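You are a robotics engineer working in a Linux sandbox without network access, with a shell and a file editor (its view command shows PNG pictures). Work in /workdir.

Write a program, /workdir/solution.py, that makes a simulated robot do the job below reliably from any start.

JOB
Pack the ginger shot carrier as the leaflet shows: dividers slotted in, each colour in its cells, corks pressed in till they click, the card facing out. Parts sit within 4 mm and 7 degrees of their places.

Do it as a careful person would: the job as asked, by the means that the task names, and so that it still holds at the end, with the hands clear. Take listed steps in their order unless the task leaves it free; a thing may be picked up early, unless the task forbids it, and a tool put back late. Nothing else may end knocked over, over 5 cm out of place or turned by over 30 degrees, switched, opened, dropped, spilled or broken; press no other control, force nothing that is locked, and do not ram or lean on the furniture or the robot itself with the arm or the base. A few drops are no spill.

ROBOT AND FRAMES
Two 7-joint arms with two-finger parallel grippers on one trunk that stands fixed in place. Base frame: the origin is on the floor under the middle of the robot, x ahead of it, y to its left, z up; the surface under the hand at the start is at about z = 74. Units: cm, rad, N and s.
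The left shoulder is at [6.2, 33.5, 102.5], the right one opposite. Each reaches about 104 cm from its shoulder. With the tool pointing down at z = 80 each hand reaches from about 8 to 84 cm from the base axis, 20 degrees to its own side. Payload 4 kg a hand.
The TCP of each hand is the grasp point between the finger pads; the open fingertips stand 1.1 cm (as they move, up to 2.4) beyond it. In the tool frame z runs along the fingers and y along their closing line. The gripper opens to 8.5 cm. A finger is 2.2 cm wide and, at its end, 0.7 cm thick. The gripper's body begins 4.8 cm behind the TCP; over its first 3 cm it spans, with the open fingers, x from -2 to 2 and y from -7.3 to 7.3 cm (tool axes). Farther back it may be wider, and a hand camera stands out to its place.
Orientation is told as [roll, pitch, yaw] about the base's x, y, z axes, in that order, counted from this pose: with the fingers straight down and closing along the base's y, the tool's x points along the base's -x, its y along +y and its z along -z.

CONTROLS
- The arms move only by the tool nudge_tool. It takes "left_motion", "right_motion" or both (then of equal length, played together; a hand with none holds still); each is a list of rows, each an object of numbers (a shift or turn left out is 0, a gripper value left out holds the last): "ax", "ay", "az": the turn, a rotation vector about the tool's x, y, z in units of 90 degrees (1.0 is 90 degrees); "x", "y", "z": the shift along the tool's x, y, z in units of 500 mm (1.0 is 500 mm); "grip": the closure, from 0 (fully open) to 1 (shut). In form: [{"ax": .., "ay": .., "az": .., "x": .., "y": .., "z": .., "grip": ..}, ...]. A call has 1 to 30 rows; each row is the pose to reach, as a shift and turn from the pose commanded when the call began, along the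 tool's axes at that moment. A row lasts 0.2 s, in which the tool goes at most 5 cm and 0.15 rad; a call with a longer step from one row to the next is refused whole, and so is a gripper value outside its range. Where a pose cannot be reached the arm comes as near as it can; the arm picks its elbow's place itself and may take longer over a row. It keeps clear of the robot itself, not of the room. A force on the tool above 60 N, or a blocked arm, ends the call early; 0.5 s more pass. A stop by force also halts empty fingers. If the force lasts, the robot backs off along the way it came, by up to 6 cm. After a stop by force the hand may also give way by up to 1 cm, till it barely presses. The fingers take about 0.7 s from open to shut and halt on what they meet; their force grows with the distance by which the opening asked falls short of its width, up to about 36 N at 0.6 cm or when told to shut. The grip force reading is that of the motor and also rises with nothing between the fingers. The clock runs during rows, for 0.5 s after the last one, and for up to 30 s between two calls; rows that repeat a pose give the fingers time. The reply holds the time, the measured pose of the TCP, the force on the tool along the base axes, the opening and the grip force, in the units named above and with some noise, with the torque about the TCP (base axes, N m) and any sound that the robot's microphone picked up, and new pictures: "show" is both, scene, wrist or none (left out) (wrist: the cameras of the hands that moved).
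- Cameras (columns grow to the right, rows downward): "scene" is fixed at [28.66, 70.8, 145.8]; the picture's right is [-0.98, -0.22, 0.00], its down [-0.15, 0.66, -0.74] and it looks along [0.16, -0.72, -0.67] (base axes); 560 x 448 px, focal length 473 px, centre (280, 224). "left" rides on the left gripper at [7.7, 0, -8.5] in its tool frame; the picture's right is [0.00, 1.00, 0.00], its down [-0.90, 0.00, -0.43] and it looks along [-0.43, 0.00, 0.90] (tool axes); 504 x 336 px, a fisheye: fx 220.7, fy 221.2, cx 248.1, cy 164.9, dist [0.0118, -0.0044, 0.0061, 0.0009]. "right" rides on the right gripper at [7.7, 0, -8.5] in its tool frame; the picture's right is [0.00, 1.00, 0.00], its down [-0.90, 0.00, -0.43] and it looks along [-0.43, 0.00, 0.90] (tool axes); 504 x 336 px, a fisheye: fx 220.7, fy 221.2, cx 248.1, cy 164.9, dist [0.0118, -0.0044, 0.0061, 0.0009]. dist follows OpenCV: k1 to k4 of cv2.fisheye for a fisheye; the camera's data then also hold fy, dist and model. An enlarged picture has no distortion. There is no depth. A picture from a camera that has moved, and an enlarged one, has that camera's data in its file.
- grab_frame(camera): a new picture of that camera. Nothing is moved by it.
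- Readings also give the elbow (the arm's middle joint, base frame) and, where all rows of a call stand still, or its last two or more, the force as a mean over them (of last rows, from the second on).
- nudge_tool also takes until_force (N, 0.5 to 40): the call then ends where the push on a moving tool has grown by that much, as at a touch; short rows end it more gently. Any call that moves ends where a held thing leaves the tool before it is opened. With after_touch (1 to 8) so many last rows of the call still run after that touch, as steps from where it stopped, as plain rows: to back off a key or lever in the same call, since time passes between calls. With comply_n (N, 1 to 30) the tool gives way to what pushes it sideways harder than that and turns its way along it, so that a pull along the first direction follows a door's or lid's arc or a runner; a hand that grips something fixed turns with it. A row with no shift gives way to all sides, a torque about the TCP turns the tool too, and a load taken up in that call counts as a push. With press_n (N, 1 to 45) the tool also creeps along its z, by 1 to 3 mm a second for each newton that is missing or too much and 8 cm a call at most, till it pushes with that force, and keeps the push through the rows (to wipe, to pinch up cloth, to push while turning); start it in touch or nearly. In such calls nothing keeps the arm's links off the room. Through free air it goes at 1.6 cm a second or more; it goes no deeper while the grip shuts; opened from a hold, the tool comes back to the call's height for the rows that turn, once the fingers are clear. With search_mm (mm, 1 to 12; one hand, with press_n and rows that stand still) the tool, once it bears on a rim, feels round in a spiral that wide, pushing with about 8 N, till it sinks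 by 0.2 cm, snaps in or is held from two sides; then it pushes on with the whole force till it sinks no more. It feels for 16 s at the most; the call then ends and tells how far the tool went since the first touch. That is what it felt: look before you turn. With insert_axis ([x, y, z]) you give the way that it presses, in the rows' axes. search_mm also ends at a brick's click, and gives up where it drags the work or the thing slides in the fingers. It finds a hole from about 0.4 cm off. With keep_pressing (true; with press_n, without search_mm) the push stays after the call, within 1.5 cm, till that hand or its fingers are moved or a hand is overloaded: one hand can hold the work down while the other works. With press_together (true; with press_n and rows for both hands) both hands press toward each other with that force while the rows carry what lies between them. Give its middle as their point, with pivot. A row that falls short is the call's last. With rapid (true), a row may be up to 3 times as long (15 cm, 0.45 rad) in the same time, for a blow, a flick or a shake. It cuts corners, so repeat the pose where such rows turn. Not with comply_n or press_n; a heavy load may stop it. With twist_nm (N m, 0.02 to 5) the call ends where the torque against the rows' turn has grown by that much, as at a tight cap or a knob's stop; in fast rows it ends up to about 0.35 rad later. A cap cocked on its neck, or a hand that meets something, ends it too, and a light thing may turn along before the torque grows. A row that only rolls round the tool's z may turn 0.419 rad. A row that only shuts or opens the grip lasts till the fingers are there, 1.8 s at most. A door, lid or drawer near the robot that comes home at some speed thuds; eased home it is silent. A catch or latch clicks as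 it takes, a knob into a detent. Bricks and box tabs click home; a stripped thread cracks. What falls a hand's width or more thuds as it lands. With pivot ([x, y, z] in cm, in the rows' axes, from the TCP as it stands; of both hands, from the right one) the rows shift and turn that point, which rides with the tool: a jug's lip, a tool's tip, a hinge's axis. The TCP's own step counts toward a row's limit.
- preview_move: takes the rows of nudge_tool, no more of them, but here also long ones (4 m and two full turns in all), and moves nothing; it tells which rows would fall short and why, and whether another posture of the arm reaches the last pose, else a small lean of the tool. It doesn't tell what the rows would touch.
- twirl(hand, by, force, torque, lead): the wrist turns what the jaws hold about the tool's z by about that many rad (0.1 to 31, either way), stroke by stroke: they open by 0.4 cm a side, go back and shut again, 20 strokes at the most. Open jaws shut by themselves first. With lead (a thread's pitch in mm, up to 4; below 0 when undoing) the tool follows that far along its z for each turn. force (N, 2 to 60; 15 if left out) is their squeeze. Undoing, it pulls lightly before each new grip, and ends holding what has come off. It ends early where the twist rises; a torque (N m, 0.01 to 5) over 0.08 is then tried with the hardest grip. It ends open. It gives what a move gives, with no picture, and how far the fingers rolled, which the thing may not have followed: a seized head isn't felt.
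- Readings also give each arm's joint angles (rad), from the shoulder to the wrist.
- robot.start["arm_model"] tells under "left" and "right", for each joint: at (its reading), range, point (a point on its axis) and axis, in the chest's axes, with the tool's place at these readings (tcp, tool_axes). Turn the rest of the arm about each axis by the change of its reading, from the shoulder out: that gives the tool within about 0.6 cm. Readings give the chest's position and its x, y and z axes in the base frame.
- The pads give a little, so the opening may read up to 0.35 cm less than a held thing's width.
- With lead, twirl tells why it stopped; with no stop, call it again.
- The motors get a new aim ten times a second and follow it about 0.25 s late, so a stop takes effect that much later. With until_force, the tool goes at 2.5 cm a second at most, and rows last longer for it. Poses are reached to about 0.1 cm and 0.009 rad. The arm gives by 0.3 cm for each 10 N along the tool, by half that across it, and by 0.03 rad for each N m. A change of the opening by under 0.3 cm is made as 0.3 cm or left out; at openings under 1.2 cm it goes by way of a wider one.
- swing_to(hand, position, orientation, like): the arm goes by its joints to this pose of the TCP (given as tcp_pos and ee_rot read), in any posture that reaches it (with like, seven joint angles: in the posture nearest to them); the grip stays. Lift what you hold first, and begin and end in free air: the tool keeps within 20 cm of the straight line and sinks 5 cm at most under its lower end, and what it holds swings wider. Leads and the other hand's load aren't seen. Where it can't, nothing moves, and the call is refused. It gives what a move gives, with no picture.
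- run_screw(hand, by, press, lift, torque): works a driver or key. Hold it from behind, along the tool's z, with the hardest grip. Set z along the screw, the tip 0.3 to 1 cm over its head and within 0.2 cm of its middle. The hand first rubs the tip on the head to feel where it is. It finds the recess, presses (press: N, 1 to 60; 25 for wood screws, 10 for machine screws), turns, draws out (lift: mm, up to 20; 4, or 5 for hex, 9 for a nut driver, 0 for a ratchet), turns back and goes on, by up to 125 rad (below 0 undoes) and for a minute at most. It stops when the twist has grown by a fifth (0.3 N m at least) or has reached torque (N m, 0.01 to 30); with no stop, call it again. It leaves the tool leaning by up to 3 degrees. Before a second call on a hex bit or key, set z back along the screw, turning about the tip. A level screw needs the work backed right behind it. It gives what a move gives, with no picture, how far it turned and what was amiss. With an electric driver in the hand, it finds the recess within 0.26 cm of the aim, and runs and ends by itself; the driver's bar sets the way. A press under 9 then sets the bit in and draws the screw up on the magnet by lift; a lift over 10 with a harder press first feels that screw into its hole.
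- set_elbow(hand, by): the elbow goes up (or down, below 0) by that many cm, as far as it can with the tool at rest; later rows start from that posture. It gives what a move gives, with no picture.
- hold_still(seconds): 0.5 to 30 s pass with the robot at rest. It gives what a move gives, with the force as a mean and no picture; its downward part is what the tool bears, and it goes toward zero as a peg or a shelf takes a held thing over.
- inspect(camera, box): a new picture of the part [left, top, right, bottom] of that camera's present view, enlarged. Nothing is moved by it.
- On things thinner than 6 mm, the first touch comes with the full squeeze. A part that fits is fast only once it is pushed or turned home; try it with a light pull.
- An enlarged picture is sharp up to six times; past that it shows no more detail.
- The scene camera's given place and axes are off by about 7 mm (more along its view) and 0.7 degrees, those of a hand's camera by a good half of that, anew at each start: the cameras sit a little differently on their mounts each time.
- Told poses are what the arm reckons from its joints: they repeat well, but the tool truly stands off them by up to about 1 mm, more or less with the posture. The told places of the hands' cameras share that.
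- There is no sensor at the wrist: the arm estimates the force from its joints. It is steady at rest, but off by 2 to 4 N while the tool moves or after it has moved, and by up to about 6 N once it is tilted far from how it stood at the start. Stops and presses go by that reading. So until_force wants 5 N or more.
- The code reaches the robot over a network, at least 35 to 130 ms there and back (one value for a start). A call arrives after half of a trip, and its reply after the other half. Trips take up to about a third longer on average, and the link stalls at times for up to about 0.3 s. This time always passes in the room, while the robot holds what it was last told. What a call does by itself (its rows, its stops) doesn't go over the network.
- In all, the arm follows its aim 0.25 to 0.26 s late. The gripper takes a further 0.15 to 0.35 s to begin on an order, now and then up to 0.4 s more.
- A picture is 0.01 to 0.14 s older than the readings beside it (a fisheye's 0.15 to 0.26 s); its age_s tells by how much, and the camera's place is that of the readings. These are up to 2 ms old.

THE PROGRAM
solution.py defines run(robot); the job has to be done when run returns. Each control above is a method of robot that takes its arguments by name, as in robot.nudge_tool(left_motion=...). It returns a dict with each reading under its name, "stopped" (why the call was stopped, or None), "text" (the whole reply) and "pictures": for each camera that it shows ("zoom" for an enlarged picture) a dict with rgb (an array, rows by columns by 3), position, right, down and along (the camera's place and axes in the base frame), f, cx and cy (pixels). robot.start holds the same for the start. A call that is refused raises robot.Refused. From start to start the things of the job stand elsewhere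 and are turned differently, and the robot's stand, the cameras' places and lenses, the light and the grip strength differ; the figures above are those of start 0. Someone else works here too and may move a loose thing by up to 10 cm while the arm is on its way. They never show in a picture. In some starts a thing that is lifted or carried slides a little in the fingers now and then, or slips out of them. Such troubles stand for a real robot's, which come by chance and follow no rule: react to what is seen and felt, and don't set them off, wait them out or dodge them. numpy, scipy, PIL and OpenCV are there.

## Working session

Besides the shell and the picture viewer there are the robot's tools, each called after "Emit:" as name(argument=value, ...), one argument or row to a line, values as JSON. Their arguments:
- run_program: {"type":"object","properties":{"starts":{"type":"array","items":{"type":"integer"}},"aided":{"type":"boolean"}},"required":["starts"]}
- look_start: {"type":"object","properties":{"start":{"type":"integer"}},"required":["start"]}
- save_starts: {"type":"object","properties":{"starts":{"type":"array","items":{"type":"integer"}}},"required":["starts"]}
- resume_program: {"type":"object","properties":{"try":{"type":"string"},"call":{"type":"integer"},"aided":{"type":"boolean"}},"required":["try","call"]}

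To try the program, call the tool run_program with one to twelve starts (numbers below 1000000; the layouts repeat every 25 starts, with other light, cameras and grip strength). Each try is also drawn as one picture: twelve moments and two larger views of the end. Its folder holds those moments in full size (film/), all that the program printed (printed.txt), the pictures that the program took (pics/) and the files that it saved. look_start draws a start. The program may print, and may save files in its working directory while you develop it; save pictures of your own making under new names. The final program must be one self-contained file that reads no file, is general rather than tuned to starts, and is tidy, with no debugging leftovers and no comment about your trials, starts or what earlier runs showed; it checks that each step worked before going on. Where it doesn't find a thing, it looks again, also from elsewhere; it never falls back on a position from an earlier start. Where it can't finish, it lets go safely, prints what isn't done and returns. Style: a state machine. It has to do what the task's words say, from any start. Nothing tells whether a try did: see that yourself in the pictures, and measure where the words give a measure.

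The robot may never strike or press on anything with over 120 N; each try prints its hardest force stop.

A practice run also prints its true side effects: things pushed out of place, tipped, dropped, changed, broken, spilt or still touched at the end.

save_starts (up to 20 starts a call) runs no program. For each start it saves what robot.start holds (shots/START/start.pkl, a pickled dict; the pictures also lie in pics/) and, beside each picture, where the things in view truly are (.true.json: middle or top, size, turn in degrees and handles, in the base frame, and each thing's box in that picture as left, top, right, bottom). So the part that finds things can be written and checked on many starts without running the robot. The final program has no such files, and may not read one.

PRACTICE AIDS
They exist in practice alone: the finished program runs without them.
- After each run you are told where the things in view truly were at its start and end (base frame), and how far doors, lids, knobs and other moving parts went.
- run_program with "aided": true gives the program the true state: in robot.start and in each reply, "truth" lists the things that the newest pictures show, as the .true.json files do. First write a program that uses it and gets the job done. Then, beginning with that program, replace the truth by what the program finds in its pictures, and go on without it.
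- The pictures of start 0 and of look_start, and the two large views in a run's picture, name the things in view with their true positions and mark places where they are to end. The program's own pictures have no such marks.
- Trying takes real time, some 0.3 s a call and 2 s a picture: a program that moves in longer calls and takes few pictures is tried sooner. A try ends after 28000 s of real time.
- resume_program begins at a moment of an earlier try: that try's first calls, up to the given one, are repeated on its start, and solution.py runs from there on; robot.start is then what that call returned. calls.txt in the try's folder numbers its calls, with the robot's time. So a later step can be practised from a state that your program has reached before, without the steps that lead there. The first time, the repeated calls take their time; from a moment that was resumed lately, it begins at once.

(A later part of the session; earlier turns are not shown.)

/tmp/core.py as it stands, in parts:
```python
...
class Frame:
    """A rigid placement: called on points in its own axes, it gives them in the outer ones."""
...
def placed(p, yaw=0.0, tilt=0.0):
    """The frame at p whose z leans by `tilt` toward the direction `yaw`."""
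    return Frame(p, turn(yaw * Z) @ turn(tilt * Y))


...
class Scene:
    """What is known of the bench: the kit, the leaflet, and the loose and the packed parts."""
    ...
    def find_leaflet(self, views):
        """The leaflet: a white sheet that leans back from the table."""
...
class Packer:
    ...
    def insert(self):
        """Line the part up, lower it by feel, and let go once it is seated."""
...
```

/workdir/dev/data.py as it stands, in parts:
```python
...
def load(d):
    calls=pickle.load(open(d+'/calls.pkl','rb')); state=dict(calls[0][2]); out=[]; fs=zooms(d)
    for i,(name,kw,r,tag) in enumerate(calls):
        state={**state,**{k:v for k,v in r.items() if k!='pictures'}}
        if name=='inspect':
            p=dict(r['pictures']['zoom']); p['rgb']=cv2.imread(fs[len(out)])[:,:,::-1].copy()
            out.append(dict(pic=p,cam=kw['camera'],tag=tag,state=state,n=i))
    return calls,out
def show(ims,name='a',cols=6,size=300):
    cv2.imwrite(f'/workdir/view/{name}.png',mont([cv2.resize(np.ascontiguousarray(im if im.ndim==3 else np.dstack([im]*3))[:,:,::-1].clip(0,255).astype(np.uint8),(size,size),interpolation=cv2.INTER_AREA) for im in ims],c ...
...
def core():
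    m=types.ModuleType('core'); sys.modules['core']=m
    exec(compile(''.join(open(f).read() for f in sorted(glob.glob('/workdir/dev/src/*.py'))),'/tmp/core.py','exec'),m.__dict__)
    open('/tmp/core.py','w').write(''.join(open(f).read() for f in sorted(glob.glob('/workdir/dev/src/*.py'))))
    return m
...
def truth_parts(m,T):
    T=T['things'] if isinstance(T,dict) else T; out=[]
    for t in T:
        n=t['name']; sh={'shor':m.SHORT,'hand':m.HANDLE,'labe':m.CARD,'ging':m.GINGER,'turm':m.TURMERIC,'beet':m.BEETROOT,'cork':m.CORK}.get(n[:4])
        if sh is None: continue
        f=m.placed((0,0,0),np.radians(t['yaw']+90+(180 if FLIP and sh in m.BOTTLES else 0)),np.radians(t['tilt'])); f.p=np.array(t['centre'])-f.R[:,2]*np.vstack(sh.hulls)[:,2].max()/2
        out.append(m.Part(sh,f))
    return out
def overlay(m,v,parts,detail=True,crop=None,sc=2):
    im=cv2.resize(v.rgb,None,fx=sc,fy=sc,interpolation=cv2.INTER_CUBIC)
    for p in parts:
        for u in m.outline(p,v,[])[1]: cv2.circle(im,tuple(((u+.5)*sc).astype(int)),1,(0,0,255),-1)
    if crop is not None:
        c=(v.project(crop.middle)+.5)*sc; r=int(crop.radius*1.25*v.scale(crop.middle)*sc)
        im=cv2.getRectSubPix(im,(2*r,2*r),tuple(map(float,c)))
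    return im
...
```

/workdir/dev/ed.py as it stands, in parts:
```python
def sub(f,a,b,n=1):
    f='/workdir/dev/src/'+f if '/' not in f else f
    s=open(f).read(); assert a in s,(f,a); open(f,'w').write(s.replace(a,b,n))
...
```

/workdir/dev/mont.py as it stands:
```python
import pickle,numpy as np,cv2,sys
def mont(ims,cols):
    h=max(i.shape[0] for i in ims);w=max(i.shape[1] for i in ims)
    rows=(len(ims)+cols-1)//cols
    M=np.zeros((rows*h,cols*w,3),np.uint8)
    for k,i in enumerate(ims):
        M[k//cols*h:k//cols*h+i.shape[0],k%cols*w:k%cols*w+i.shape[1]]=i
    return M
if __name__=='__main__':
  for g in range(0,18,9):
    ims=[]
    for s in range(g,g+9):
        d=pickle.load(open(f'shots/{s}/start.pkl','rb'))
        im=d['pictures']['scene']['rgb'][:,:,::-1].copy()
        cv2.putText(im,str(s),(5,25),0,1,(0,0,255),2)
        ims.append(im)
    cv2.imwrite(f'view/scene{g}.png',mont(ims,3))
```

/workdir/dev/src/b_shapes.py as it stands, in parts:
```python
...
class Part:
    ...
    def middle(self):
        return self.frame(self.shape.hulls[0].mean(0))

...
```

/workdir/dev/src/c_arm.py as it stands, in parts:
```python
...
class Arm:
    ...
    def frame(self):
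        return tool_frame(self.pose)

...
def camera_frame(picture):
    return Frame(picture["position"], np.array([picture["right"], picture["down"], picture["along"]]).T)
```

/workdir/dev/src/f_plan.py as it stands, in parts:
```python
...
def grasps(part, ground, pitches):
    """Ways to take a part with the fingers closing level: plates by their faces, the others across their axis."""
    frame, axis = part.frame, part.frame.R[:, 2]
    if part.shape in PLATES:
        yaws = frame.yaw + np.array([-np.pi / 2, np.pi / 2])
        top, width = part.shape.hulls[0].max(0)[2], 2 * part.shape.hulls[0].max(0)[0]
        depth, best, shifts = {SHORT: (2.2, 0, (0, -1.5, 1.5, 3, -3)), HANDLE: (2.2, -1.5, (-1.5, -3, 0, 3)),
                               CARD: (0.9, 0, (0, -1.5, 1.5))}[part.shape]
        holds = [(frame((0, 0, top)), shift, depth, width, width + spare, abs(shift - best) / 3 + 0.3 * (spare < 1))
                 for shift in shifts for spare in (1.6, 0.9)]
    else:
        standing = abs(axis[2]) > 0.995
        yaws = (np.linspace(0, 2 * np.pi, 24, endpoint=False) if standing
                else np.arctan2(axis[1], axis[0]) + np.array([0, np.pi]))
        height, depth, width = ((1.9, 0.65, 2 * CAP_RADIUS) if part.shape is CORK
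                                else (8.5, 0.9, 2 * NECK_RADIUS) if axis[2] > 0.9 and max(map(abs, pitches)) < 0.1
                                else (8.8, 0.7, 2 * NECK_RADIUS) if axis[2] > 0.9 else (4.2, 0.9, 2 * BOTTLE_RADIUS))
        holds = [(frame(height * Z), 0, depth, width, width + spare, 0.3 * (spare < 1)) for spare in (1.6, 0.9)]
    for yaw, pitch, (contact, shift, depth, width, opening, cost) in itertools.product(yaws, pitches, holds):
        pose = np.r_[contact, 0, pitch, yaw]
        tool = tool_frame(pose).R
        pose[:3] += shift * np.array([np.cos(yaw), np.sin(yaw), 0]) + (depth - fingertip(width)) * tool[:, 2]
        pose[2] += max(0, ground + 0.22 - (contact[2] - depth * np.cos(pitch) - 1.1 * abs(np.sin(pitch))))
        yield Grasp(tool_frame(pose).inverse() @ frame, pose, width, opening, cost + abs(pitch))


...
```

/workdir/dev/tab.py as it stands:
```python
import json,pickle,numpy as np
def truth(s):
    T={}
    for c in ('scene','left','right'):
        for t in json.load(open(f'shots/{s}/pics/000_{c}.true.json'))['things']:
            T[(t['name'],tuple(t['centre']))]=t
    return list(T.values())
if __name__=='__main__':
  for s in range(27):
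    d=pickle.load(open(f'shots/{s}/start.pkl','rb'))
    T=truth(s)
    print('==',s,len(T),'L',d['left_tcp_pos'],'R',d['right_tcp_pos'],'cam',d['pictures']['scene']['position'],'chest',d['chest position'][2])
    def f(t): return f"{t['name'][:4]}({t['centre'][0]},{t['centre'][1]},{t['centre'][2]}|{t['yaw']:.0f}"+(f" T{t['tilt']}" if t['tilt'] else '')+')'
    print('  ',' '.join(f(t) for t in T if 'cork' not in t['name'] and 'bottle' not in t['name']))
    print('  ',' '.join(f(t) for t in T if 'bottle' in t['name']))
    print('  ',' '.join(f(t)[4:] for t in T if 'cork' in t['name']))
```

```bash
cd /workdir/dev && cat mock.py why.py build.sh trace.py rec.py L.sh ov.py data.py ed.py
```

```text
"""Kinematic dry run of the state machine on the 25 layouts, with vision replaced by the truth."""
import os; os.chdir('/workdir')
from data import *
import time,tab,traceback
from dataclasses import replace
m=core()
class Mock:
    class Refused(Exception): pass
    def __init__(s,start):
        s.start=start; s.rd={k:v for k,v in start.items()}; s.t=0; s.short=0; s.swings=0
        chest=m.Frame(start['chest position'],np.array(start['chest axes']).T)
        s.ch={h:m.Chain(start['arm_model'][h],chest) for h in('left','right')}
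        s.q={h:np.array(start[h+'_joint angles']) for h in s.ch}
        s.f={h:m.tool_frame(np.r_[start[h+'_tcp_pos'],start[h+'_ee_rot']]) for h in s.ch}
    def out(s,h,text='',stopped=None):
        p=m.tool_pose(s.f[h]); s.rd.update({h+'_tcp_pos':p[:3],h+'_ee_rot':p[3:],h+'_joint angles':s.q[h],'text':text,'stopped':stopped}); return dict(s.rd)
    def nudge_tool(s,**k):
        h='left' if 'left_motion' in k else 'right'; f0=s.f[h]; s.t+=.5
        assert len(k[h+'_motion'])<=30
        for r in k[h+'_motion']:
            f=f0@m.Frame(50*np.array([r['x'],r['y'],r['z']]),m.turn(np.pi/2*np.array([r['ax'],r['ay'],r['az']])))
            assert np.linalg.norm(f.p-s.f[h].p)<5 and np.linalg.norm(m.turn_vector(f.R@s.f[h].R.T))<.15
            q=s.ch[h].track(s.q[h],f,0); s.t+=.2
            if q is None: s.short+=1; return s.out(h,'out of reach')
            s.q[h],s.f[h]=q,f
            if 'grip' in r: s.rd[h+'_opening']=(1-r['grip'])*8.5 if r['grip']<1 else s.P.plan.grasp.width
        return s.out(h,'snap')
    def swing_to(s,hand,position,orientation,like):
        f=m.tool_frame(np.r_[position,orientation]); q=np.array(like); f0=s.ch[hand].forward(q)[0]
        for p in m.steps(m.tool_pose(f0,orientation[2]),np.r_[position,orientation]): q=s.ch[hand].track(q,m.tool_frame(p))
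        s.t+=np.abs(q-s.q[hand]).max()*3; s.swings+=1
        s.q[hand],s.f[hand]=q,f; return s.out(hand)
class V:
    def __init__(s,arm): s.tool=arm.frame
m.Arm.look=lambda s,t,r:V(s)
def dry(n,verbose=False):
    st=pickle.load(open(f'shots/{n}/start.pkl','rb')); R=Mock(st); T=truth_parts(m,tab.truth(n))
    rng=np.random.default_rng(n)
    for t in T: t.match=1
    C=[t for t in T if t.shape is m.CARD][0].frame.p-[14.5,0,0]
    m.find_crate=lambda v,h:m.Part(m.CRATE,m.placed(C)); m.fit=lambda p,*a,**k:replace(p,match=1)
    def fl(s,v): s.leaflet=m.Part(m.LEAFLET,m.placed(C+[rng.uniform(24,28),rng.uniform(-6,8),-.6],rng.uniform(-.1,.1))); s.loose=T
    m.Scene.find_leaflet=fl; m.Scene.drop_absent=lambda s,v:None; m.Scene.take_stock=lambda s,v,b=():None
    P=R.P=m.Packer(R); log=[]; ch=P.choose; go=P.go
    def choose():
        t=time.process_time(); r=ch(); dt=time.process_time()-t
        if r is m.State.GRASP:
            p=P.plan; log.append(f"{p.arm.side[0].upper() if p.packs else '('+p.arm.side[0]}{p.part.shape.name[:2]}"+(f"p{p.grasp.pose[4]:.1f}" if abs(p.grasp.pose[4])>.01 else '')+('' if p.packs else ')')+(f"[{dt:.0f}s]" if dt>5 else ''))
            if verbose: print(log[-1],p.part.middle,p.grasp.pose,p.goal.p,p.goal_yaw,p.arm.joints)
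        elif P.place: log.append('FAIL '+P.place.shape.name)
        return r
    P.choose=choose
    try: P.run()
    except Exception: print(traceback.format_exc()[-900:])
    print(n,f't{R.t:.0f} short{R.short} swings{R.swings}',' '.join(log),flush=True)
    return P
m.print=lambda *a:None
if __name__=='__main__':
    for n in sys.argv[1:]: dry(int(n),len(sys.argv)==2)
"""why.py layout : run the mock up to the first failure and count why plans fail there"""
import sys; sys.path.insert(0,'/workdir/dev')
import mock,collections,numpy as np
m=mock.m
def explain(P):
    cnt=collections.Counter(); pl=P.planner; ctx=[]
    tr=m.Chain.track
    def track(s,j,g,margin=.06):
        r=tr(s,j,g,margin)
        if r is None:
            q=tr(s,j,g,-9)
            if q is None: why='far/elbow'
            else: why='lim'+''.join(f"{i}{'-' if q[i]<s.limits[i,0]+margin else '+'}" for i in range(7) if not s.limits[i,0]+margin<q[i]<s.limits[i,1]-margin)
            cnt[' '.join(ctx),why]+=1
        return r
    m.Chain.track=track
    def w(name):
        f=getattr(m.Planner,name)
        def g(s,*a,**k):
            ctx.append(name+(':'+a[0].side[0]+':'+a[1].shape.name[:2]+str(a[1].middle[:2].round()) if name in('packing','setting_down') else ''))
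            r=f(s,*a,**k); bad=r is None or r is False or (isinstance(r,list) and not r)
            cnt[' '.join(ctx),'FAIL' if bad else 'ok']+=1; ctx.pop(); return r
        setattr(m.Planner,name,g)
    for n in ('packing','setting_down','reach','deliver','route','follow','can_turn','turning_grasps'): w(n)
    next((p for p in P.plans_for(P.place) if p),None)
    for k,v in sorted(cnt.items()): print(v,*k)
if __name__=='__main__':
    P=mock.dry(int(sys.argv[1])); print([(p.shape.name[:2],p.middle.round(1).tolist(),round(p.frame.tilt,2),round(p.frame.yaw,2)) for p in P.scene.loose if p.shape is P.place.shape],P.scene.origin.p); explain(P)
#!/bin/bash
# [STOP_AT=n] [RESUME=runs/x/snapN.pkl] build.sh [extra dev file]  -> dev build with tracing
cd /workdir && cat dev/src/*.py dev/rec.py > solution.py && echo "STOP_AT=${STOP_AT:-99}" >> solution.py && echo "RESUME='$([ -n "$RESUME" ] && base64 -w0 $RESUME)'" >> solution.py && cat dev/trace.py "$@" >> solution.py && python3 -c "import ast;ast.parse(open('solution.py').read())" && wc -l solution.py

# ---- dev tracing
def _truth_parts(T):
    out=[]
    for t in T or []:
        n=t['name']; sh={'shor':SHORT,'hand':HANDLE,'labe':CARD,'ging':GINGER,'turm':TURMERIC,'beet':BEETROOT,'cork':CORK}.get(n[:4])
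        if sh is not None: out.append((sh,np.array(t['centre']),t['yaw'],t['tilt']))
    return out
def _centre(p): return p.frame(np.vstack(p.shape.hulls)[:,2].max()/2*Z)
def _desc(p,R=None):
    s=f"{p.shape.name[:4]}{_centre(p)} T{np.degrees(p.frame.tilt):.1f} m{p.match:.2f}"
    T=_truth_parts(getattr(R,'seen',None))
    if T and p.shape in STOCK:
        t=min(T,key=lambda t:np.linalg.norm(t[1]-_centre(p)))
        s+=f" |err{_centre(p)-t[1]} T{t[3]}"+('' if t[0] is p.shape else ' IS '+t[0].name)
    return s
def _snap(P,R):
    import io,os
    class K(_pickle.Pickler):
        def persistent_id(s,o):
            if o is R: return ('robot',)
            if isinstance(o,Shape): return ('shape',o.name)
            if isinstance(o,type) and globals().get(o.__name__) is o: return ('cls',o.__name__)
            if isinstance(o,View): return ('none',)
            if isinstance(o,np.ndarray) and o.size>50000: return ('none',)
    f=P.__dict__.pop('find_crate',None); P._n=R.n
    with open(f'snap{R.n}.pkl','wb') as o: K(o).dump(P)
def _unsnap(b,R):
    import io,base64
    class U(_pickle.Unpickler):
        def persistent_load(s,p):
            if p[0]=='robot': return R
            if p[0]=='shape': return [v for v in globals().values() if isinstance(v,Shape) and v.name==p[1]][0]
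            if p[0]=='cls': return globals()[p[1]]
    return U(io.BytesIO(base64.b64decode(b))).load()
def main(R):
    global Packer
    FITS=[]
    def wrapm(cls,name,after):
        f=getattr(cls,name)
        def g(self,*a,**k):
            t=_time.process_time(); r=f(self,*a,**k); after(self,a,k,r,_time.process_time()-t); return r
        setattr(cls,name,g)
    def state(name):
        f=getattr(Packer,name)
        def g(self):
            if name=='choose': _snap(self,R)
            R.tag=name; t=_time.process_time(); r=f(self); dt=_time.process_time()-t
            x=''
            if name=='choose' and r is State.GRASP:
                p=self.plan; x=f"[{self.places.index(self.place)}] {p.arm.side} {_desc(p.part)} grasp{p.grasp.pose} o{p.grasp.opening:.1f} packs={p.packs} goal{p.goal.p} T{p.goal.tilt:.2f} yaw{p.goal_yaw:.2f}"
            if name=='study' and r is not State.STUDY: x=' '.join(f"{p.shape.name[:2]}({p.middle[0]:.0f},{p.middle[1]:.0f}|{p.match:.2f}"+(f" T{np.degrees(p.frame.tilt):.0f}" if p.frame.tilt>.02 else '')+')' for p in self.scene.loose)
            if name=='study' and r is State.STUDY: x=str(self.barren[-1])
            if name=='find_crate' and self.scene: x=f"{self.scene.crate.frame.p} {self.scene.crate.frame.yaw:.4f} m{self.scene.crate.match:.2f} off{self.arms[1].offset}"
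            dbg(f"== {name}->{r.name} #{R.n} t{R.clock:.0f} cpu{dt:.1f} {x}")
            if name=='check' and self.place and self.places.index(self.place)>=STOP_AT: return State.FINISH
            return r
        setattr(Packer,name,g)
    for s in State:
        if s is not State.DONE: state(s.name.lower())
    def on_refit(self,a,k,r,dt):
        if R.tag in('study','survey','search'): return
        FITS.append((a[1][0].n,R.tag,r.shape.name,r.frame.p,r.frame.R,r.match,a[0].frame.p,a[0].frame.R))
        dbg(f"   fit#{a[1][0].n} {_desc(r,R)} d{r.middle-a[0].middle} rot{turn_vector(r.frame.R@a[0].frame.R.T)*100}")
    wrapm(Scene,'refit',on_refit)
    def on_view(self,a,k,r,dt): self.n=R.n
    wrapm(View,'__init__',on_view)
    def on_move(self,a,k,r,dt):
        if R.tag in('insert','set_down') and ('until_force' in k or r): dbg(f"   move#{R.n} e{(self.pose-a[-1])*[1,1,1,100,100,100]} F{self.read('wrist_force')} M{self.read('moment')} o{self.opening} {r}")
        elif r: dbg(f"   move#{R.n} to{a[-1]} at{self.pose} q{self.joints} {r}")
    wrapm(Arm,'move',on_move)
    wrapm(Arm,'press_down',lambda s,a,k,r,dt: dbg(f"   press#{R.n} at{s.pose[:3]} F{s.read('wrist_force')} o{s.opening}"))
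    wrapm(Arm,'grip',lambda s,a,k,r,dt: dbg(f"   grip#{R.n} {a[0]:.2f} -> {s.opening} f{s.read('finger_force')}"))
    if RESUME:
        P=_unsnap(RESUME,R); R.n=P._n; P.find_crate=lambda:State.CHOOSE
    else: P=Packer(R)
    try: P.run()
    finally:
        _pickle.dump(dict(fits=FITS,arms={a.side:(a.offset,a.mount_error.p,a.mount_error.R) for a in P.arms},crate=P.scene and (P.scene.crate.frame.p,P.scene.crate.frame.R)),open('fits.pkl','wb'))

# ================= DEV TAIL (never in the final program) =================
import pickle as _pickle, time as _time, traceback as _tb
_LOG=open('log.txt','w')
np.set_printoptions(precision=2,suppress=True,linewidth=200)
def dbg(*a): print(*a,file=_LOG,flush=True)
class Recorder:
    def __init__(s,robot):
        s._r=robot; s.Refused=robot.Refused; s.start=robot.start; s.calls=[]; s.tag=''; s.truth={}; s.n=0; s.clock=0
        s._keep('start',{},robot.start)
    def _keep(s,name,kw,r):
        c={k:v for k,v in r.items() if k!='pictures'}
        c['pictures']={k:{a:b for a,b in p.items() if a!='rgb'} for k,p in r.get('pictures',{}).items()}
        s.calls.append((name,kw,c,s.tag)); s.clock=r.get('clock',s.clock)
        t=r.get('truth')
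        if t is not None: s.seen=t['things'] if isinstance(t,dict) else t
    def __getattr__(s,name):
        f=getattr(s._r,name)
        def g(**kw):
            s.n+=1
            try: r=f(**kw)
            except s.Refused as e:
                s.calls.append((name,kw,{'refused':str(e)},s.tag)); dbg('  REFUSED',name,e); raise
            s._keep(name,kw,r)
            ex=[l for l in r['text'].splitlines() if not l.startswith(('left_','right_','chest','clock')) and 'joints allow' not in l] if name not in('inspect','grab_frame') else []
            if ex: dbg(f'  #{s.n} t{s.clock}',ex)
            return r
        return g
    def save(s): _pickle.dump(s.calls,open('calls.pkl','wb'))
def run(robot):
    rec=Recorder(robot)
    try: main(rec)
    except Exception: dbg(_tb.format_exc()); print(_tb.format_exc()[-600:])
    finally: rec.save()
#!/bin/bash
cut -c1-${W:-150} /workdir/runs/$1/log.txt | sed "s/stopped in row.*force on the tool.*/STOP/; s/hand out of reach.*/OOR/" | grep -v "^  #.*STOP"
# ov.py run n1 n2 ... -> view/a.png with the fits drawn in (suffix r: raw)
from data import *
m=core(); ims=[]
for a in sys.argv[1:]:
    if '_' in a: arms,V,fits,crate=replay(m,'runs/'+a); continue
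    n=int(a.rstrip('r')); ims.append(overlay(m,V[n],[] if a[-1]=='r' else fits.get(n,fits.get(n-1,[crate]))))
show(ims,'a',min(3,len(ims)) if len(ims)<7 else 4,480 if len(ims)>6 else 600 if len(ims)>2 else 800)
import pickle,cv2,glob,numpy as np,sys,os
sys.path.insert(0,'/workdir/dev')
from mont import mont
def zooms(d): return sorted(glob.glob(d+'/pics/*_zoom.png'),key=lambda f:int(os.path.basename(f).split('_')[0]))
def load(d):
    calls=pickle.load(open(d+'/calls.pkl','rb')); state=dict(calls[0][2]); out=[]; fs=zooms(d)
    for i,(name,kw,r,tag) in enumerate(calls):
        state={**state,**{k:v for k,v in r.items() if k!='pictures'}}
        if name=='inspect':
            p=dict(r['pictures']['zoom']); p['rgb']=cv2.imread(fs[len(out)])[:,:,::-1].copy()
            out.append(dict(pic=p,cam=kw['camera'],tag=tag,state=state,n=i))
    return calls,out
def show(ims,name='a',cols=6,size=300):
    cv2.imwrite(f'/workdir/view/{name}.png',mont([cv2.resize(np.ascontiguousarray(im if im.ndim==3 else np.dstack([im]*3))[:,:,::-1].clip(0,255).astype(np.uint8),(size,size),interpolation=cv2.INTER_AREA) for im in ims],cols))
import types
FLIP=False
def core():
    m=types.ModuleType('core'); sys.modules['core']=m
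    exec(compile(''.join(open(f).read() for f in sorted(glob.glob('/workdir/dev/src/*.py'))),'/tmp/core.py','exec'),m.__dict__)
    open('/tmp/core.py','w').write(''.join(open(f).read() for f in sorted(glob.glob('/workdir/dev/src/*.py'))))
    return m
np.set_printoptions(precision=3,suppress=True,linewidth=170)
def start_of(d,calls):
    st=dict(calls[0][2]); st['pictures']={k:dict(v,rgb=np.zeros((336,504,3) if k!='scene' else (448,560,3),np.uint8)) for k,v in st['pictures'].items()}
    return st
def scene(m,d,cal={}):
    calls,L=load(d); rd=start_of(d,calls)
    arms={h:m.Arm(None,h,rd) for h in('left','right')}; V=[]
    for h,(o,p,R) in cal.items(): arms[h].offset=o; arms[h].mount_error=m.Frame(p,R)
    for l in L:
        rd.update(l['state']); v=m.View(l['pic'],arms[l['cam']]); v.tag=l['tag']; v.rgb=l['pic']['rgb']; v.n=l['n']; v.truth=l['state'].get('truth'); V.append(v)
    return arms,V
def truth_parts(m,T):
    T=T['things'] if isinstance(T,dict) else T; out=[]
    for t in T:
        n=t['name']; sh={'shor':m.SHORT,'hand':m.HANDLE,'labe':m.CARD,'ging':m.GINGER,'turm':m.TURMERIC,'beet':m.BEETROOT,'cork':m.CORK}.get(n[:4])
        if sh is None: continue
        f=m.placed((0,0,0),np.radians(t['yaw']+90+(180 if FLIP and sh in m.BOTTLES else 0)),np.radians(t['tilt'])); f.p=np.array(t['centre'])-f.R[:,2]*np.vstack(sh.hulls)[:,2].max()/2
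        out.append(m.Part(sh,f))
    return out
def overlay(m,v,parts,detail=True,crop=None,sc=2):
    im=cv2.resize(v.rgb,None,fx=sc,fy=sc,interpolation=cv2.INTER_CUBIC)
    for p in parts:
        for u in m.outline(p,v,[])[1]: cv2.circle(im,tuple(((u+.5)*sc).astype(int)),1,(0,0,255),-1)
    if crop is not None:
        c=(v.project(crop.middle)+.5)*sc; r=int(crop.radius*1.25*v.scale(crop.middle)*sc)
        im=cv2.getRectSubPix(im,(2*r,2*r),tuple(map(float,c)))
    return im
def calibrated(m,d):
    arms,V=scene(m,d); T=truth_parts(m,pickle.load(open(d+'/truth.pkl','rb')))
    C=[t for t in T if t.shape is m.CARD][0].frame.p-[14.5,0,0]
    for h,a in arms.items():
        vs=[v for v in V if v.arm is a and v.tag!='close' and v.shows(C[None]+[0,0,4])[0]]
        c=m.Part(m.CRATE,m.placed(C)); sp=[2,2,1,1e-4,1e-4,.1]
        c=m.fit(c,vs,sp,1.5,calibrate=True); c=m.fit(c,vs,sp,.2,calibrate=True); a.offset=c.frame.p-C
    return arms,V,T,m.Part(m.CRATE,m.placed(C))
def replay(m,d):
    """views of a job run with the calibration it used; dict by call number"""
    F=pickle.load(open(d+'/fits.pkl','rb')); arms,V=scene(m,d,F['arms'])
    sh={s.name:s for s in (*m.STOCK,m.CRATE)}; fits={}
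    for n,tag,name,p,R,match,p0,R0 in F['fits']: fits.setdefault(n,[]).append(m.Part(sh[name],m.Frame(p,R),match))
    return arms,{v.n:v for v in V},fits,m.Part(m.CRATE,m.Frame(*F['crate']))
def unsnap(m,f,R=None):
    class U(pickle.Unpickler):
        def persistent_load(s,p):
            if p[0]=='robot': return R
            if p[0]=='shape': return [v for v in vars(m).values() if isinstance(v,m.Shape) and v.name==p[1]][0]
            if p[0]=='cls': return vars(m)[p[1]]
    return U(open(f,'rb')).load()
def sub(f,a,b,n=1):
    f='/workdir/dev/src/'+f if '/' not in f else f
    s=open(f).read(); assert a in s,(f,a); open(f,'w').write(s.replace(a,b,n))
def between(f,a,b,new):
    f='/workdir/dev/src/'+f
    s=open(f).read(); i=s.index(a); j=s.index(b,i+1) if b else len(s); open(f,'w').write(s[:i]+new+s[j:])
```

```bash
cd /workdir/dev && (timeout 550 python3 why.py 3 > /tmp/w3.txt 2>&1 &  timeout 550 python3 why.py 21 > /tmp/w21.txt 2>&1; wait); cut -c1-220 /tmp/w3.txt | head -50; cut -c1-220 /tmp/w21.txt | head -50
```

```text
3 t438 short0 swings2 Lsh Lsh Lha Rgi Lgi Ltu Rtu Rbe Lbe Rco Rco Rco Rco Rco FAIL cork FAIL cork FAIL cork
[('co', [73.3, -14.6, 75.6], np.float64(1.06), np.float64(0.3))] [48.  6. 75.]
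2 setting_down:l:co[ 73. -15.] FAIL
2 setting_down:l:co[ 73. -15.] turning_grasps FAIL
2 setting_down:r:co[ 73. -15.] FAIL
2 setting_down:r:co[ 73. -15.] turning_grasps FAIL
21 t462 short0 swings3 Lsh Lsh Lha Rgi Lgi Ltu Rtu Lbe Rbe Rco Rco Rco Rco Rco FAIL cork FAIL cork FAIL cork
[('co', [73.1, -37.8, 75.6], np.float64(1.08), np.float64(-2.08))] [53. -4. 75.]
2 setting_down:l:co[ 73. -38.] FAIL
2 setting_down:l:co[ 73. -38.] turning_grasps FAIL
2 setting_down:r:co[ 73. -38.] FAIL
2 setting_down:r:co[ 73. -38.] turning_grasps FAIL
```

```bash
cd /workdir && python3 - <<'E'
import sys; sys.path.insert(0,'dev')
from data import *
import tab
m=core()
for n in range(25):
    T=truth_parts(m,tab.truth(n)); C=[t for t in T if t.shape is m.CARD][0].frame.p-[14.5,0,0]
    print(n,C[:2].round(0),' '.join(f"{t.shape.name[:2]}{(t.middle-C).round(1).tolist()}T{np.degrees(t.frame.tilt):.0f}Y{np.degrees(t.frame.yaw):.0f}" for t in T if t.shape not in m.PLATES and (t.frame.tilt>.05 or (t.shape is m.CORK and t.middle[2]-C[2]>2.0))))
E
```

```text
0 [43.  1.] co[6.9, -38.6, 2.1]T0Y86 co[26.0, -34.0, -0.5]T180Y170 co[-17.6, -23.6, 2.1]T0Y101 co[-6.5, -43.9, 0.4]T90Y-80 co[23.2, -20.8, -0.5]T180Y47
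1 [48. -4.] tu[5.5, -44.9, 0.9]T90Y-86 co[-10.7, 1.6, 2.1]T0Y-113 co[5.2, -22.5, 2.1]T0Y95 co[-5.2, -20.1, 2.1]T0Y-143 co[-9.5, -40.0, 2.1]T0Y-136 co[-3.2, -28.9, 2.1]T0Y-51 co[3.6, -33.4, 2.1]T0Y163
2 [43.  6.] co[-4.1, -21.1, 2.1]T0Y70 co[-17.0, -26.1, 2.1]T0Y178 co[-9.3, -36.7, 2.1]T0Y142 co[-4.5, -27.2, 2.1]T0Y-15 co[-0.3, -38.0, 2.1]T0Y79 co[19.8, -35.9, 0.6]T61Y163
3 [48.  6.] co[25.3, -20.6, 0.6]T61Y17 co[5.6, -20.4, 2.1]T0Y32 co[3.4, -39.7, 2.1]T0Y81 co[9.3, -40.3, 2.1]T0Y-61 co[-1.5, -27.4, 2.1]T0Y97
4 [48.  6.] gi[23.6, 34.3, 0.9]T90Y2 co[-10.0, -5.1, 2.1]T0Y-78 co[10.3, -25.4, 2.1]T0Y-95 co[2.2, -30.9, 2.1]T0Y96 co[8.5, -18.7, 2.1]T0Y35 co[-7.1, -15.0, 2.1]T0Y-132
5 [48. -4.] tu[-10.7, -47.3, 0.9]T90Y82 co[13.0, 14.0, 2.1]T0Y104 co[2.6, -26.5, 2.1]T0Y31 co[-10.2, -8.0, 2.1]T0Y26 co[13.6, -46.1, -0.5]T180Y87 co[-8.4, -21.5, 2.1]T0Y162 co[21.5, -19.6, 0.4]T90Y21
6 [43.  1.] tu[-2.7, -45.6, 0.9]T90Y-93 co[7.3, -33.5, 2.1]T0Y89 co[-6.0, -45.7, -0.5]T180Y41 co[-11.1, -15.3, 2.1]T0Y68 co[-6.3, -19.9, 2.1]T0Y-86 co[-8.9, -25.6, 2.1]T0Y-18 co[26.4, -30.4, 0.7]T60Y141
7 [48.  6.] co[-17.5, -15.3, 2.1]T0Y68 co[21.5, -19.0, 0.4]T90Y-1 co[-9.1, -16.8, 2.1]T0Y162 co[24.7, -28.9, -0.5]T180Y-150 co[-4.4, -36.8, 2.1]T0Y46 co[-2.7, -43.5, 0.4]T90Y-98
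8 [43.  1.] tu[24.2, -28.3, 0.9]T90Y1 co[3.7, -26.5, 2.1]T0Y149 co[9.2, -40.5, 2.1]T0Y-116 co[-17.7, -10.9, 2.1]T0Y115 co[9.8, -30.3, 2.1]T0Y58 co[-5.0, -38.5, 2.1]T0Y144 co[18.8, -44.6, 0.6]T61Y-61
9 [48.  1.] be[18.2, -46.2, 0.9]T90Y-89 co[3.0, -29.5, 2.1]T0Y-45 co[-14.9, -31.1, 2.1]T0Y16 co[6.9, -40.8, 2.1]T0Y13 co[-4.0, -29.0, 2.1]T0Y-170 co[8.9, -26.6, 2.1]T0Y-135
10 [53.  1.] tu[24.3, -33.9, 0.9]T90Y4 be[9.8, 45.7, 0.9]T90Y86 co[1.4, -30.4, 2.1]T0Y23 co[-16.1, -25.0, 2.1]T0Y-93 co[-1.0, -38.4, 2.1]T0Y-104 co[-6.1, -47.3, -0.5]T180Y92 co[7.7, -20.7, 2.1]T0Y-89 co[4.4, -39.6, 2.1]T0Y-130
11 [43.  1.] co[-2.0, -24.1, 2.1]T0Y-17 co[-0.4, -35.9, 2.1]T0Y133 co[6.9, -36.9, 2.1]T0Y-8 co[21.2, -34.5, 0.6]T61Y11 co[8.6, -23.3, 2.1]T0Y164
12 [48. -4.] co[-12.5, -4.1, 2.1]T0Y30 co[-10.8, -13.0, 2.1]T0Y-67 co[-17.6, -19.6, 2.1]T0Y90 co[-14.1, -32.8, 2.1]T0Y-153 co[18.2, -30.6, 2.1]T0Y-142 co[0.8, -40.0, 2.1]T0Y-24
13 [53. -4.] co[-1.4, -29.5, 2.1]T0Y72 co[3.4, -24.3, 2.1]T0Y103 co[23.5, -28.7, -0.5]T180Y-153 co[1.1, -18.8, 2.1]T0Y99 co[4.1, -29.6, 2.1]T0Y178 co[18.0, -22.4, 2.1]T0Y29
14 [53.  1.] co[-2.2, -29.7, 2.1]T0Y11 co[-15.2, -7.9, 2.1]T0Y-123 co[-12.2, -15.5, 2.1]T0Y-128 co[11.9, -47.1, 0.7]T60Y114 co[6.0, -39.6, 2.1]T0Y-63 co[-6.2, -37.4, 2.1]T0Y-71
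15 [43.  1.] co[-13.6, -11.7, 2.1]T0Y157 co[9.0, -37.0, 2.1]T0Y-46 co[-11.6, -3.1, 2.1]T0Y55 co[26.0, -29.6, -0.5]T180Y-80 co[-0.8, -46.3, -0.5]T180Y-106 co[18.9, -36.1, 2.1]T0Y153
16 [43. -4.] co[-3.6, 15.5, 2.1]T0Y130 co[-9.2, 0.7, 2.1]T0Y102 co[-16.2, -12.1, 2.1]T0Y33 co[-7.5, -15.5, 2.1]T0Y-160 co[-3.1, -23.4, 2.1]T0Y-16 co[24.9, -31.0, -0.5]T180Y158
17 [48.  6.] co[1.2, -22.8, 2.1]T0Y-17 co[6.4, -27.6, 2.1]T0Y52 co[-0.3, -38.5, 2.1]T0Y95 co[-8.6, -35.8, 2.1]T0Y-56 co[1.4, -28.2, 2.1]T0Y-166
18 [53.  1.] be[12.0, -48.5, 0.9]T90Y90 co[-10.9, -34.0, 2.1]T0Y-142 co[14.5, -18.3, 2.5]T0Y180 co[18.7, -18.6, 2.1]T0Y180 co[-2.9, -30.3, 2.1]T0Y-94 co[-4.4, -22.6, 2.1]T0Y22 co[7.5, -23.9, 2.1]T0Y152
19 [43. -9.] tu[8.1, -47.8, 0.9]T90Y89 co[7.5, -24.0, 2.1]T0Y104 co[-14.4, -20.9, 2.1]T0Y-145 co[18.1, -39.9, 2.1]T0Y-1 co[-8.9, -31.6, 2.1]T0Y25 co[-2.5, -32.0, 2.1]T0Y-152 co[2.7, -40.2, 2.1]T0Y-151
20 [43.  1.] be[26.6, -33.6, 0.9]T90Y-178 co[8.8, -23.3, 2.1]T0Y-13 co[3.2, -20.3, 2.1]T0Y-95 co[-9.7, -14.5, 2.1]T0Y86 co[1.9, -34.2, 2.1]T0Y103 co[-7.8, -32.4, 2.1]T0Y154
21 [53. -4.] co[-10.1, -25.7, 2.1]T0Y-114 co[20.1, -33.8, 0.6]T62Y-119 co[6.6, -35.5, 2.1]T0Y35 co[-2.5, -29.9, 2.1]T0Y-87 co[4.2, -20.9, 2.1]T0Y-16 co[-10.4, -39.9, 2.1]T0Y-47
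22 [53.  1.] co[-6.6, -27.4, 2.1]T0Y-94 co[19.8, -23.0, 0.6]T61Y165 co[-14.1, -14.8, 2.1]T0Y61 co[8.4, -29.6, 2.1]T0Y40 co[9.0, -40.4, 2.1]T0Y172 co[18.1, -38.8, 2.1]T0Y61
23 [48.  6.] co[-10.1, -14.4, 2.1]T0Y-71 co[17.5, -32.8, 2.2]T13Y-136 co[-0.4, -21.4, 2.1]T0Y-33 co[-13.9, -29.6, 2.1]T0Y-171 co[6.3, -28.2, 2.1]T0Y-161 co[25.7, -40.0, 0.7]T60Y-1
24 [43. -9.] co[4.6, -24.6, 2.1]T0Y-104 co[-9.8, -38.7, 2.1]T0Y-19 co[-14.2, -15.8, 2.1]T0Y106 co[2.3, -38.9, 2.1]T0Y-170
```

```bash
cd /workdir && cat > dev/leaf.py <<'E'
"""fit the leaflet in each layout's scene picture -> dev/leaflets.pkl"""
import sys; sys.path.insert(0,'/workdir/dev')
from data import *
import tab
m=core()
class SV(m.View):
    def __init__(s,p):
        s.fr=m.camera_frame(p); s.tool=m.Frame((0,0,500)); s.focal=p['f']; s.centre=np.array([p['cx'],p['cy']])-.5
        s.size=np.array(p['rgb'].shape[1::-1]); s.log_rgb=np.log(p['rgb'].astype(np.float32)+12); s.blurred={}; s.fingers=[]; s.rgb=p['rgb']
    eye=property(lambda s:s.fr)
out={}; ims=[]
for n in range(25):
    st=pickle.load(open(f'shots/{n}/start.pkl','rb')); T=truth_parts(m,tab.truth(n)); C=[t for t in T if t.shape is m.CARD][0].frame.p-[14.5,0,0]
    v=SV(st['pictures']['scene']); S=m.Scene(m.Part(m.CRATE,m.placed(C))); S.find_leaflet([v])
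    if S.leaflet: out[n]=(S.leaflet.frame.p-C,S.leaflet.frame.yaw); print(n,out[n][0].round(1),round(out[n][1],2),round(S.leaflet.match,2))
    else: print(n,None)
    ims.append(overlay(m,v,[S.leaflet] if S.leaflet else [],sc=1))
pickle.dump(out,open('dev/leaflets.pkl','wb')); show(ims,'a',5,360)
E
python3 dev/leaf.py
```

```text
0 [24.4  1.7 -0.6] -0.08 0.86
1 [25.9  1.  -0.5] -0.17 0.76
2 [26.4  0.6 -0.7] -0.09 0.84
3 [23.7 10.5 -0.5] 0.04 0.84
4 [25.5 -1.  -0.7] 0.15 0.86
5 [25.3  1.8 -0.6] -0.13 0.86
6 [23.3  1.1 -0.6] 0.18 0.87
7 [22.6  1.2 -0.6] -0.15 0.76
8 [25.3  2.4 -0.6] -0.04 0.6
9 [24.9  2.2 -0.7] -0.06 0.89
10 [23.8  4.6 -0.6] 0.1 0.78
11 [23.1  7.1 -0.7] -0.05 0.86
12 [27.3  5.3 -0.6] 0.07 0.86
13 [21.9  6.8 -0.6] 0.03 0.66
14 [25.  11.3 -0.5] -0.01 0.84
15 [23.2  0.7 -0.6] -0.09 0.72
16 None
17 None
18 [25.3  0.8 -0.6] 0.09 0.84
19 [25.9 -2.4 -0.5] -0.19 0.79
20 [24.6  7.2 -0.7] -0.08 0.64
21 [24.1  3.  -0.6] -0.14 0.87
22 [24.4  2.9 -0.6] 0.09 0.86
23 [26.  -4.4 -0.7] 0.07 0.79
24 [22.6  6.4 -0.6] -0.13 0.86
```

```bash
cd /workdir/dev && python3 - <<'E'
from ed import *
sub('/workdir/dev/mock.py',"s.leaflet=m.Part(m.LEAFLET,m.placed(C+[rng.uniform(24,28),rng.uniform(-6,8),-.6],rng.uniform(-.1,.1)))","lp,ly=pickle.load(open('dev/leaflets.pkl','rb')).get(n,([25,3,-.6],0)); s.leaflet=m.Part(m.LEAFLET,m.placed(C+lp,ly))")
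sub('f_plan.py',"""        holds = [(frame(height * Z), 0, depth, width, width + spare, 0.3 * (spare < 1)) for spare in (1.6, 0.9)]
""","""        holds = [(frame(height * Z), 0, depth - less, width, width + spare, 0.3 * (spare < 1) + 2 * less)
                 for spare in (1.6, 0.9) for less in ((0,) if standing else (0, 0.35, 0.6))]
""")
E
(timeout 570 python3 mock.py 2 3 21 > /tmp/m1.txt 2>&1 &  timeout 570 python3 mock.py 22 23 6 > /tmp/m2.txt 2>&1; wait); cat /tmp/m1.txt /tmp/m2.txt
```

```text
2 t459 short0 swings2 Lsh Lsh Lha Lgi Lgi Rtu Rtu Lbe Rbe Rco Rco Rcop0.3 Rco Rco (rcop0.5) Rco Rca
3 t474 short0 swings2 Lsh Lsh Lha Rgi Lgi Ltu Rtu Rbe Lbe Rco Rco Rco Rco Rco (rcop0.2)[6s] (rcop-0.6) Rco Rca
21 t476 short0 swings2 Lsh Lsh Lha Rgi Lgi Ltu Rtu Lbe Rbe Rco Rco Rco Rco Rco (rcop0.3) Rco Rca
22 t460 short0 swings2 Lsh Lsh Lha Lgi Rgi Rtu Rtu Lbe Rbe Rco Rco Rco Rco Rco (rcop0.5) Rco Rca
23 t464 short0 swings3 Lsh Lsh Lha Lgi Rgi Ltu Rtu Rbe Rbe Rco Rco Rco Rco Rco (rcop-0.1) Rco Rca
6 t544 short0 swings3 Lsh Lsh Lha Lgi Lgi Rtu (rco)[5s] (rtu) (rtup-0.6) Rtu Rbe Lbe Rco Rco Rco Rco (rcop0.8) (rcop0.8) Rco (rcop0.5) Rco Rca
```

```bash
cd /workdir/dev && ./build.sh
```

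```text
1749 solution.py
```

Emit:
run_program(
  starts=[16,22,4],
  aided=true,
)

```text
start 16: the program ran to its end; ended at 757 s after 471 calls; force stops 0; side effects: none; picture: runs/019_start16/film.png
truly, at the start (base frame, cm): short divider middle [48.0, 29.0, 78.1], turned -90.0 degrees; short divider middle [48.0, 15.0, 78.1], turned -90.0 degrees; handle divider middle [57.0, 22.0, 81.2], turned -90.0 degrees; ginger shot bottle middle [48.0, -25.9, 79.6], turned 132.0 degrees; ginger shot bottle middle [61.3, 17.5, 79.6], turned -155.0 degrees; turmeric shot bottle middle [34.2, -42.8, 79.6], turned 12.0 degrees; turmeric shot bottle middle [27.7, -23.1, 79.6], turned -141.0 degrees; beetroot shot bottle middle [32.7, 20.1, 79.6], turned -73.0 degrees; beetroot shot bottle middle [44.6, -39.6, 79.6], turned 143.0 degrees; label card middle [57.5, -4.0, 77.6], turned -90.0 degrees; cork stopper middle [39.4, 11.5, 76.3], turned 40.0 degrees; cork stopper middle [33.8, -3.3, 76.3], turned 12.0 degrees; cork stopper middle [26.8, -16.1, 76.3], turned -57.0 degrees; cork stopper middle [35.5, -19.5, 76.3], turned 110.0 degrees; cork stopper middle [39.9, -27.4, 76.3], turned -106.0 degrees; cork stopper middle [67.9, -35.0, 75.3], turned 68.0 degrees
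truly, at the end (base frame, cm): short divider middle [43.1, -1.4, 78.7], turned -180.0 degrees; short divider middle [43.0, -6.5, 78.7], turned -180.0 degrees; handle divider middle [43.1, -4.0, 81.8], turned -90.0 degrees; ginger shot bottle middle [45.5, 1.2, 80.2], turned 41.0 degrees; ginger shot bottle middle [40.6, 1.1, 80.2], turned 114.0 degrees; turmeric shot bottle middle [40.7, -3.9, 80.2], turned -167.0 degrees; turmeric shot bottle middle [45.5, -4.0, 80.2], turned 136.0 degrees; beetroot shot bottle middle [45.4, -9.1, 80.2], turned 17.0 degrees; beetroot shot bottle middle [40.7, -9.1, 80.2], turned -127.0 degrees; label card middle [37.1, -4.1, 79.6], turned -90.0 degrees; cork stopper middle [40.6, 1.1, 84.9], turned -50.0 degrees; cork stopper middle [45.5, 1.2, 84.9], turned -169.0 degrees; cork stopper middle [40.7, -3.9, 84.9], turned 127.0 degrees; cork stopper middle [45.5, -4.0, 84.9], turned 24.0 degrees; cork stopper middle [45.4, -9.1, 84.9], turned 78.0 degrees; cork stopper middle [40.7, -9.1, 84.9], turned -52.0 degrees
The carrier is packed.

start 22: the program ran to its end; ended at 700 s after 482 calls; force stops 0; side effects: none; picture: runs/019_start22/film.png
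truly, at the start (base frame, cm): short divider middle [58.0, 34.0, 78.1], turned -90.0 degrees; short divider middle [58.0, 20.0, 78.1], turned -90.0 degrees; handle divider middle [67.0, 27.0, 81.2], turned -90.0 degrees; ginger shot bottle middle [62.0, -18.1, 79.6], turned 104.0 degrees; ginger shot bottle middle [49.0, 21.4, 79.6], turned -56.0 degrees; turmeric shot bottle middle [38.4, -25.0, 79.6], turned -129.0 degrees; turmeric shot bottle middle [52.0, -25.1, 79.6], turned -5.0 degrees; beetroot shot bottle middle [35.2, 12.3, 79.6], turned -33.0 degrees; beetroot shot bottle middle [45.6, -39.8, 79.6], turned -157.0 degrees; label card middle [67.5, 1.0, 77.6], turned -90.0 degrees; cork stopper middle [46.4, -26.4, 76.3], turned 176.0 degrees; cork stopper middle [73.5, -22.2, 75.2], turned 75.0 degrees; cork stopper middle [38.9, -13.8, 76.3], turned -29.0 degrees; cork stopper middle [61.4, -28.6, 76.3], turned -50.0 degrees; cork stopper middle [62.0, -39.4, 76.3], turned 82.0 degrees; cork stopper middle [71.1, -37.8, 76.3], turned -29.0 degrees
truly, at the end (base frame, cm): short divider middle [53.1, 3.6, 78.7], turned -180.0 degrees; short divider middle [53.1, -1.5, 78.7], turned 0.0 degrees; handle divider middle [53.1, 1.0, 81.8], turned -90.0 degrees; ginger shot bottle middle [50.7, 6.1, 80.2], turned -166.0 degrees; ginger shot bottle middle [55.6, 6.2, 80.2], turned 124.0 degrees; turmeric shot bottle middle [50.6, 1.0, 80.2], turned 50.0 degrees; turmeric shot bottle middle [55.6, 1.1, 80.2], turned 174.0 degrees; beetroot shot bottle middle [55.7, -4.0, 80.2], turned 57.0 degrees; beetroot shot bottle middle [50.5, -4.1, 80.2], turned -67.0 degrees; label card middle [47.1, 0.9, 79.6], turned -90.0 degrees; cork stopper middle [50.7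, 6.1, 84.9], turned -1.0 degrees; cork stopper middle [50.5, -4.1, 84.9], turned 179.0 degrees; cork stopper middle [55.6, 6.2, 84.9], turned 153.0 degrees; cork stopper middle [55.6, 1.1, 84.9], turned 129.0 degrees; cork stopper middle [50.6, 1.0, 84.9], turned -101.0 degrees; cork stopper middle [55.7, -4.0, 84.9], turned 166.0 degrees
The carrier is packed.

start 4: the program ran to its end; ended at 2665 s after 1894 calls; force stops 0; side effects: none; picture: runs/019_start4/film.png
truly, at the start (base frame, cm): short divider middle [53.0, 39.0, 78.1], turned -90.0 degrees; short divider middle [53.0, 25.0, 78.1], turned -90.0 degrees; handle divider middle [62.0, 32.0, 81.2], turned -90.0 degrees; ginger shot bottle middle [37.5, 17.7, 79.6], turned 53.0 degrees; ginger shot bottle middle [72.8, 40.3, 75.9], turned -88.0 degrees; turmeric shot bottle middle [48.1, -19.3, 79.6], turned 133.0 degrees; turmeric shot bottle middle [54.3, -34.3, 79.6], turned -166.0 degrees; beetroot shot bottle middle [48.5, 26.9, 79.6], turned 115.0 degrees; beetroot shot bottle middle [39.9, -27.8, 79.6], turned 178.0 degrees; label card middle [62.5, 6.0, 77.6], turned -90.0 degrees; cork stopper middle [38.0, 0.9, 76.3], turned -168.0 degrees; cork stopper middle [58.3, -19.4, 76.3], turned 175.0 degrees; cork stopper middle [50.2, -24.9, 76.3], turned 6.0 degrees; cork stopper middle [56.5, -12.7, 76.3], turned -55.0 degrees; cork stopper middle [40.9, -9.0, 76.3], turned 138.0 degrees; cork stopper middle [68.0, -20.7, 75.3], turned 87.0 degrees
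truly, at the end (base frame, cm): short divider middle [49.5, 12.5, 78.7], turned 178.0 degrees; short divider middle [49.3, 7.5, 78.7], turned -2.0 degrees; handle divider middle [49.3, 10.0, 81.8], turned -92.0 degrees; ginger shot bottle middle [51.9, 14.6, 80.2], turned -126.0 degrees; ginger shot bottle middle [47.0, 15.2, 80.2], turned 168.0 degrees; turmeric shot bottle middle [51.8, 9.8, 80.2], turned 39.0 degrees; turmeric shot bottle middle [47.0, 10.0, 80.2], turned 13.0 degrees; beetroot shot bottle middle [52.2, 5.2, 80.2], turned -170.0 degrees; beetroot shot bottle middle [46.7, 4.8, 80.2], turned -94.0 degrees; label card middle [62.8, 6.4, 77.6], turned -90.0 degrees; cork stopper middle [51.9, 14.6, 84.9], turned -2.0 degrees; cork stopper middle [47.0, 10.0, 84.9], turned -3.0 degrees; cork stopper middle [49.1, -28.2, 76.3], turned 17.0 degrees; cork stopper middle [51.8, 9.8, 84.9], turned -155.0 degrees; cork stopper middle [47.0, 15.2, 84.9], turned -52.0 degrees; cork stopper middle [73.4, -20.1, 75.3], turned 117.0 degrees
Not packed: cork, cork, card
```

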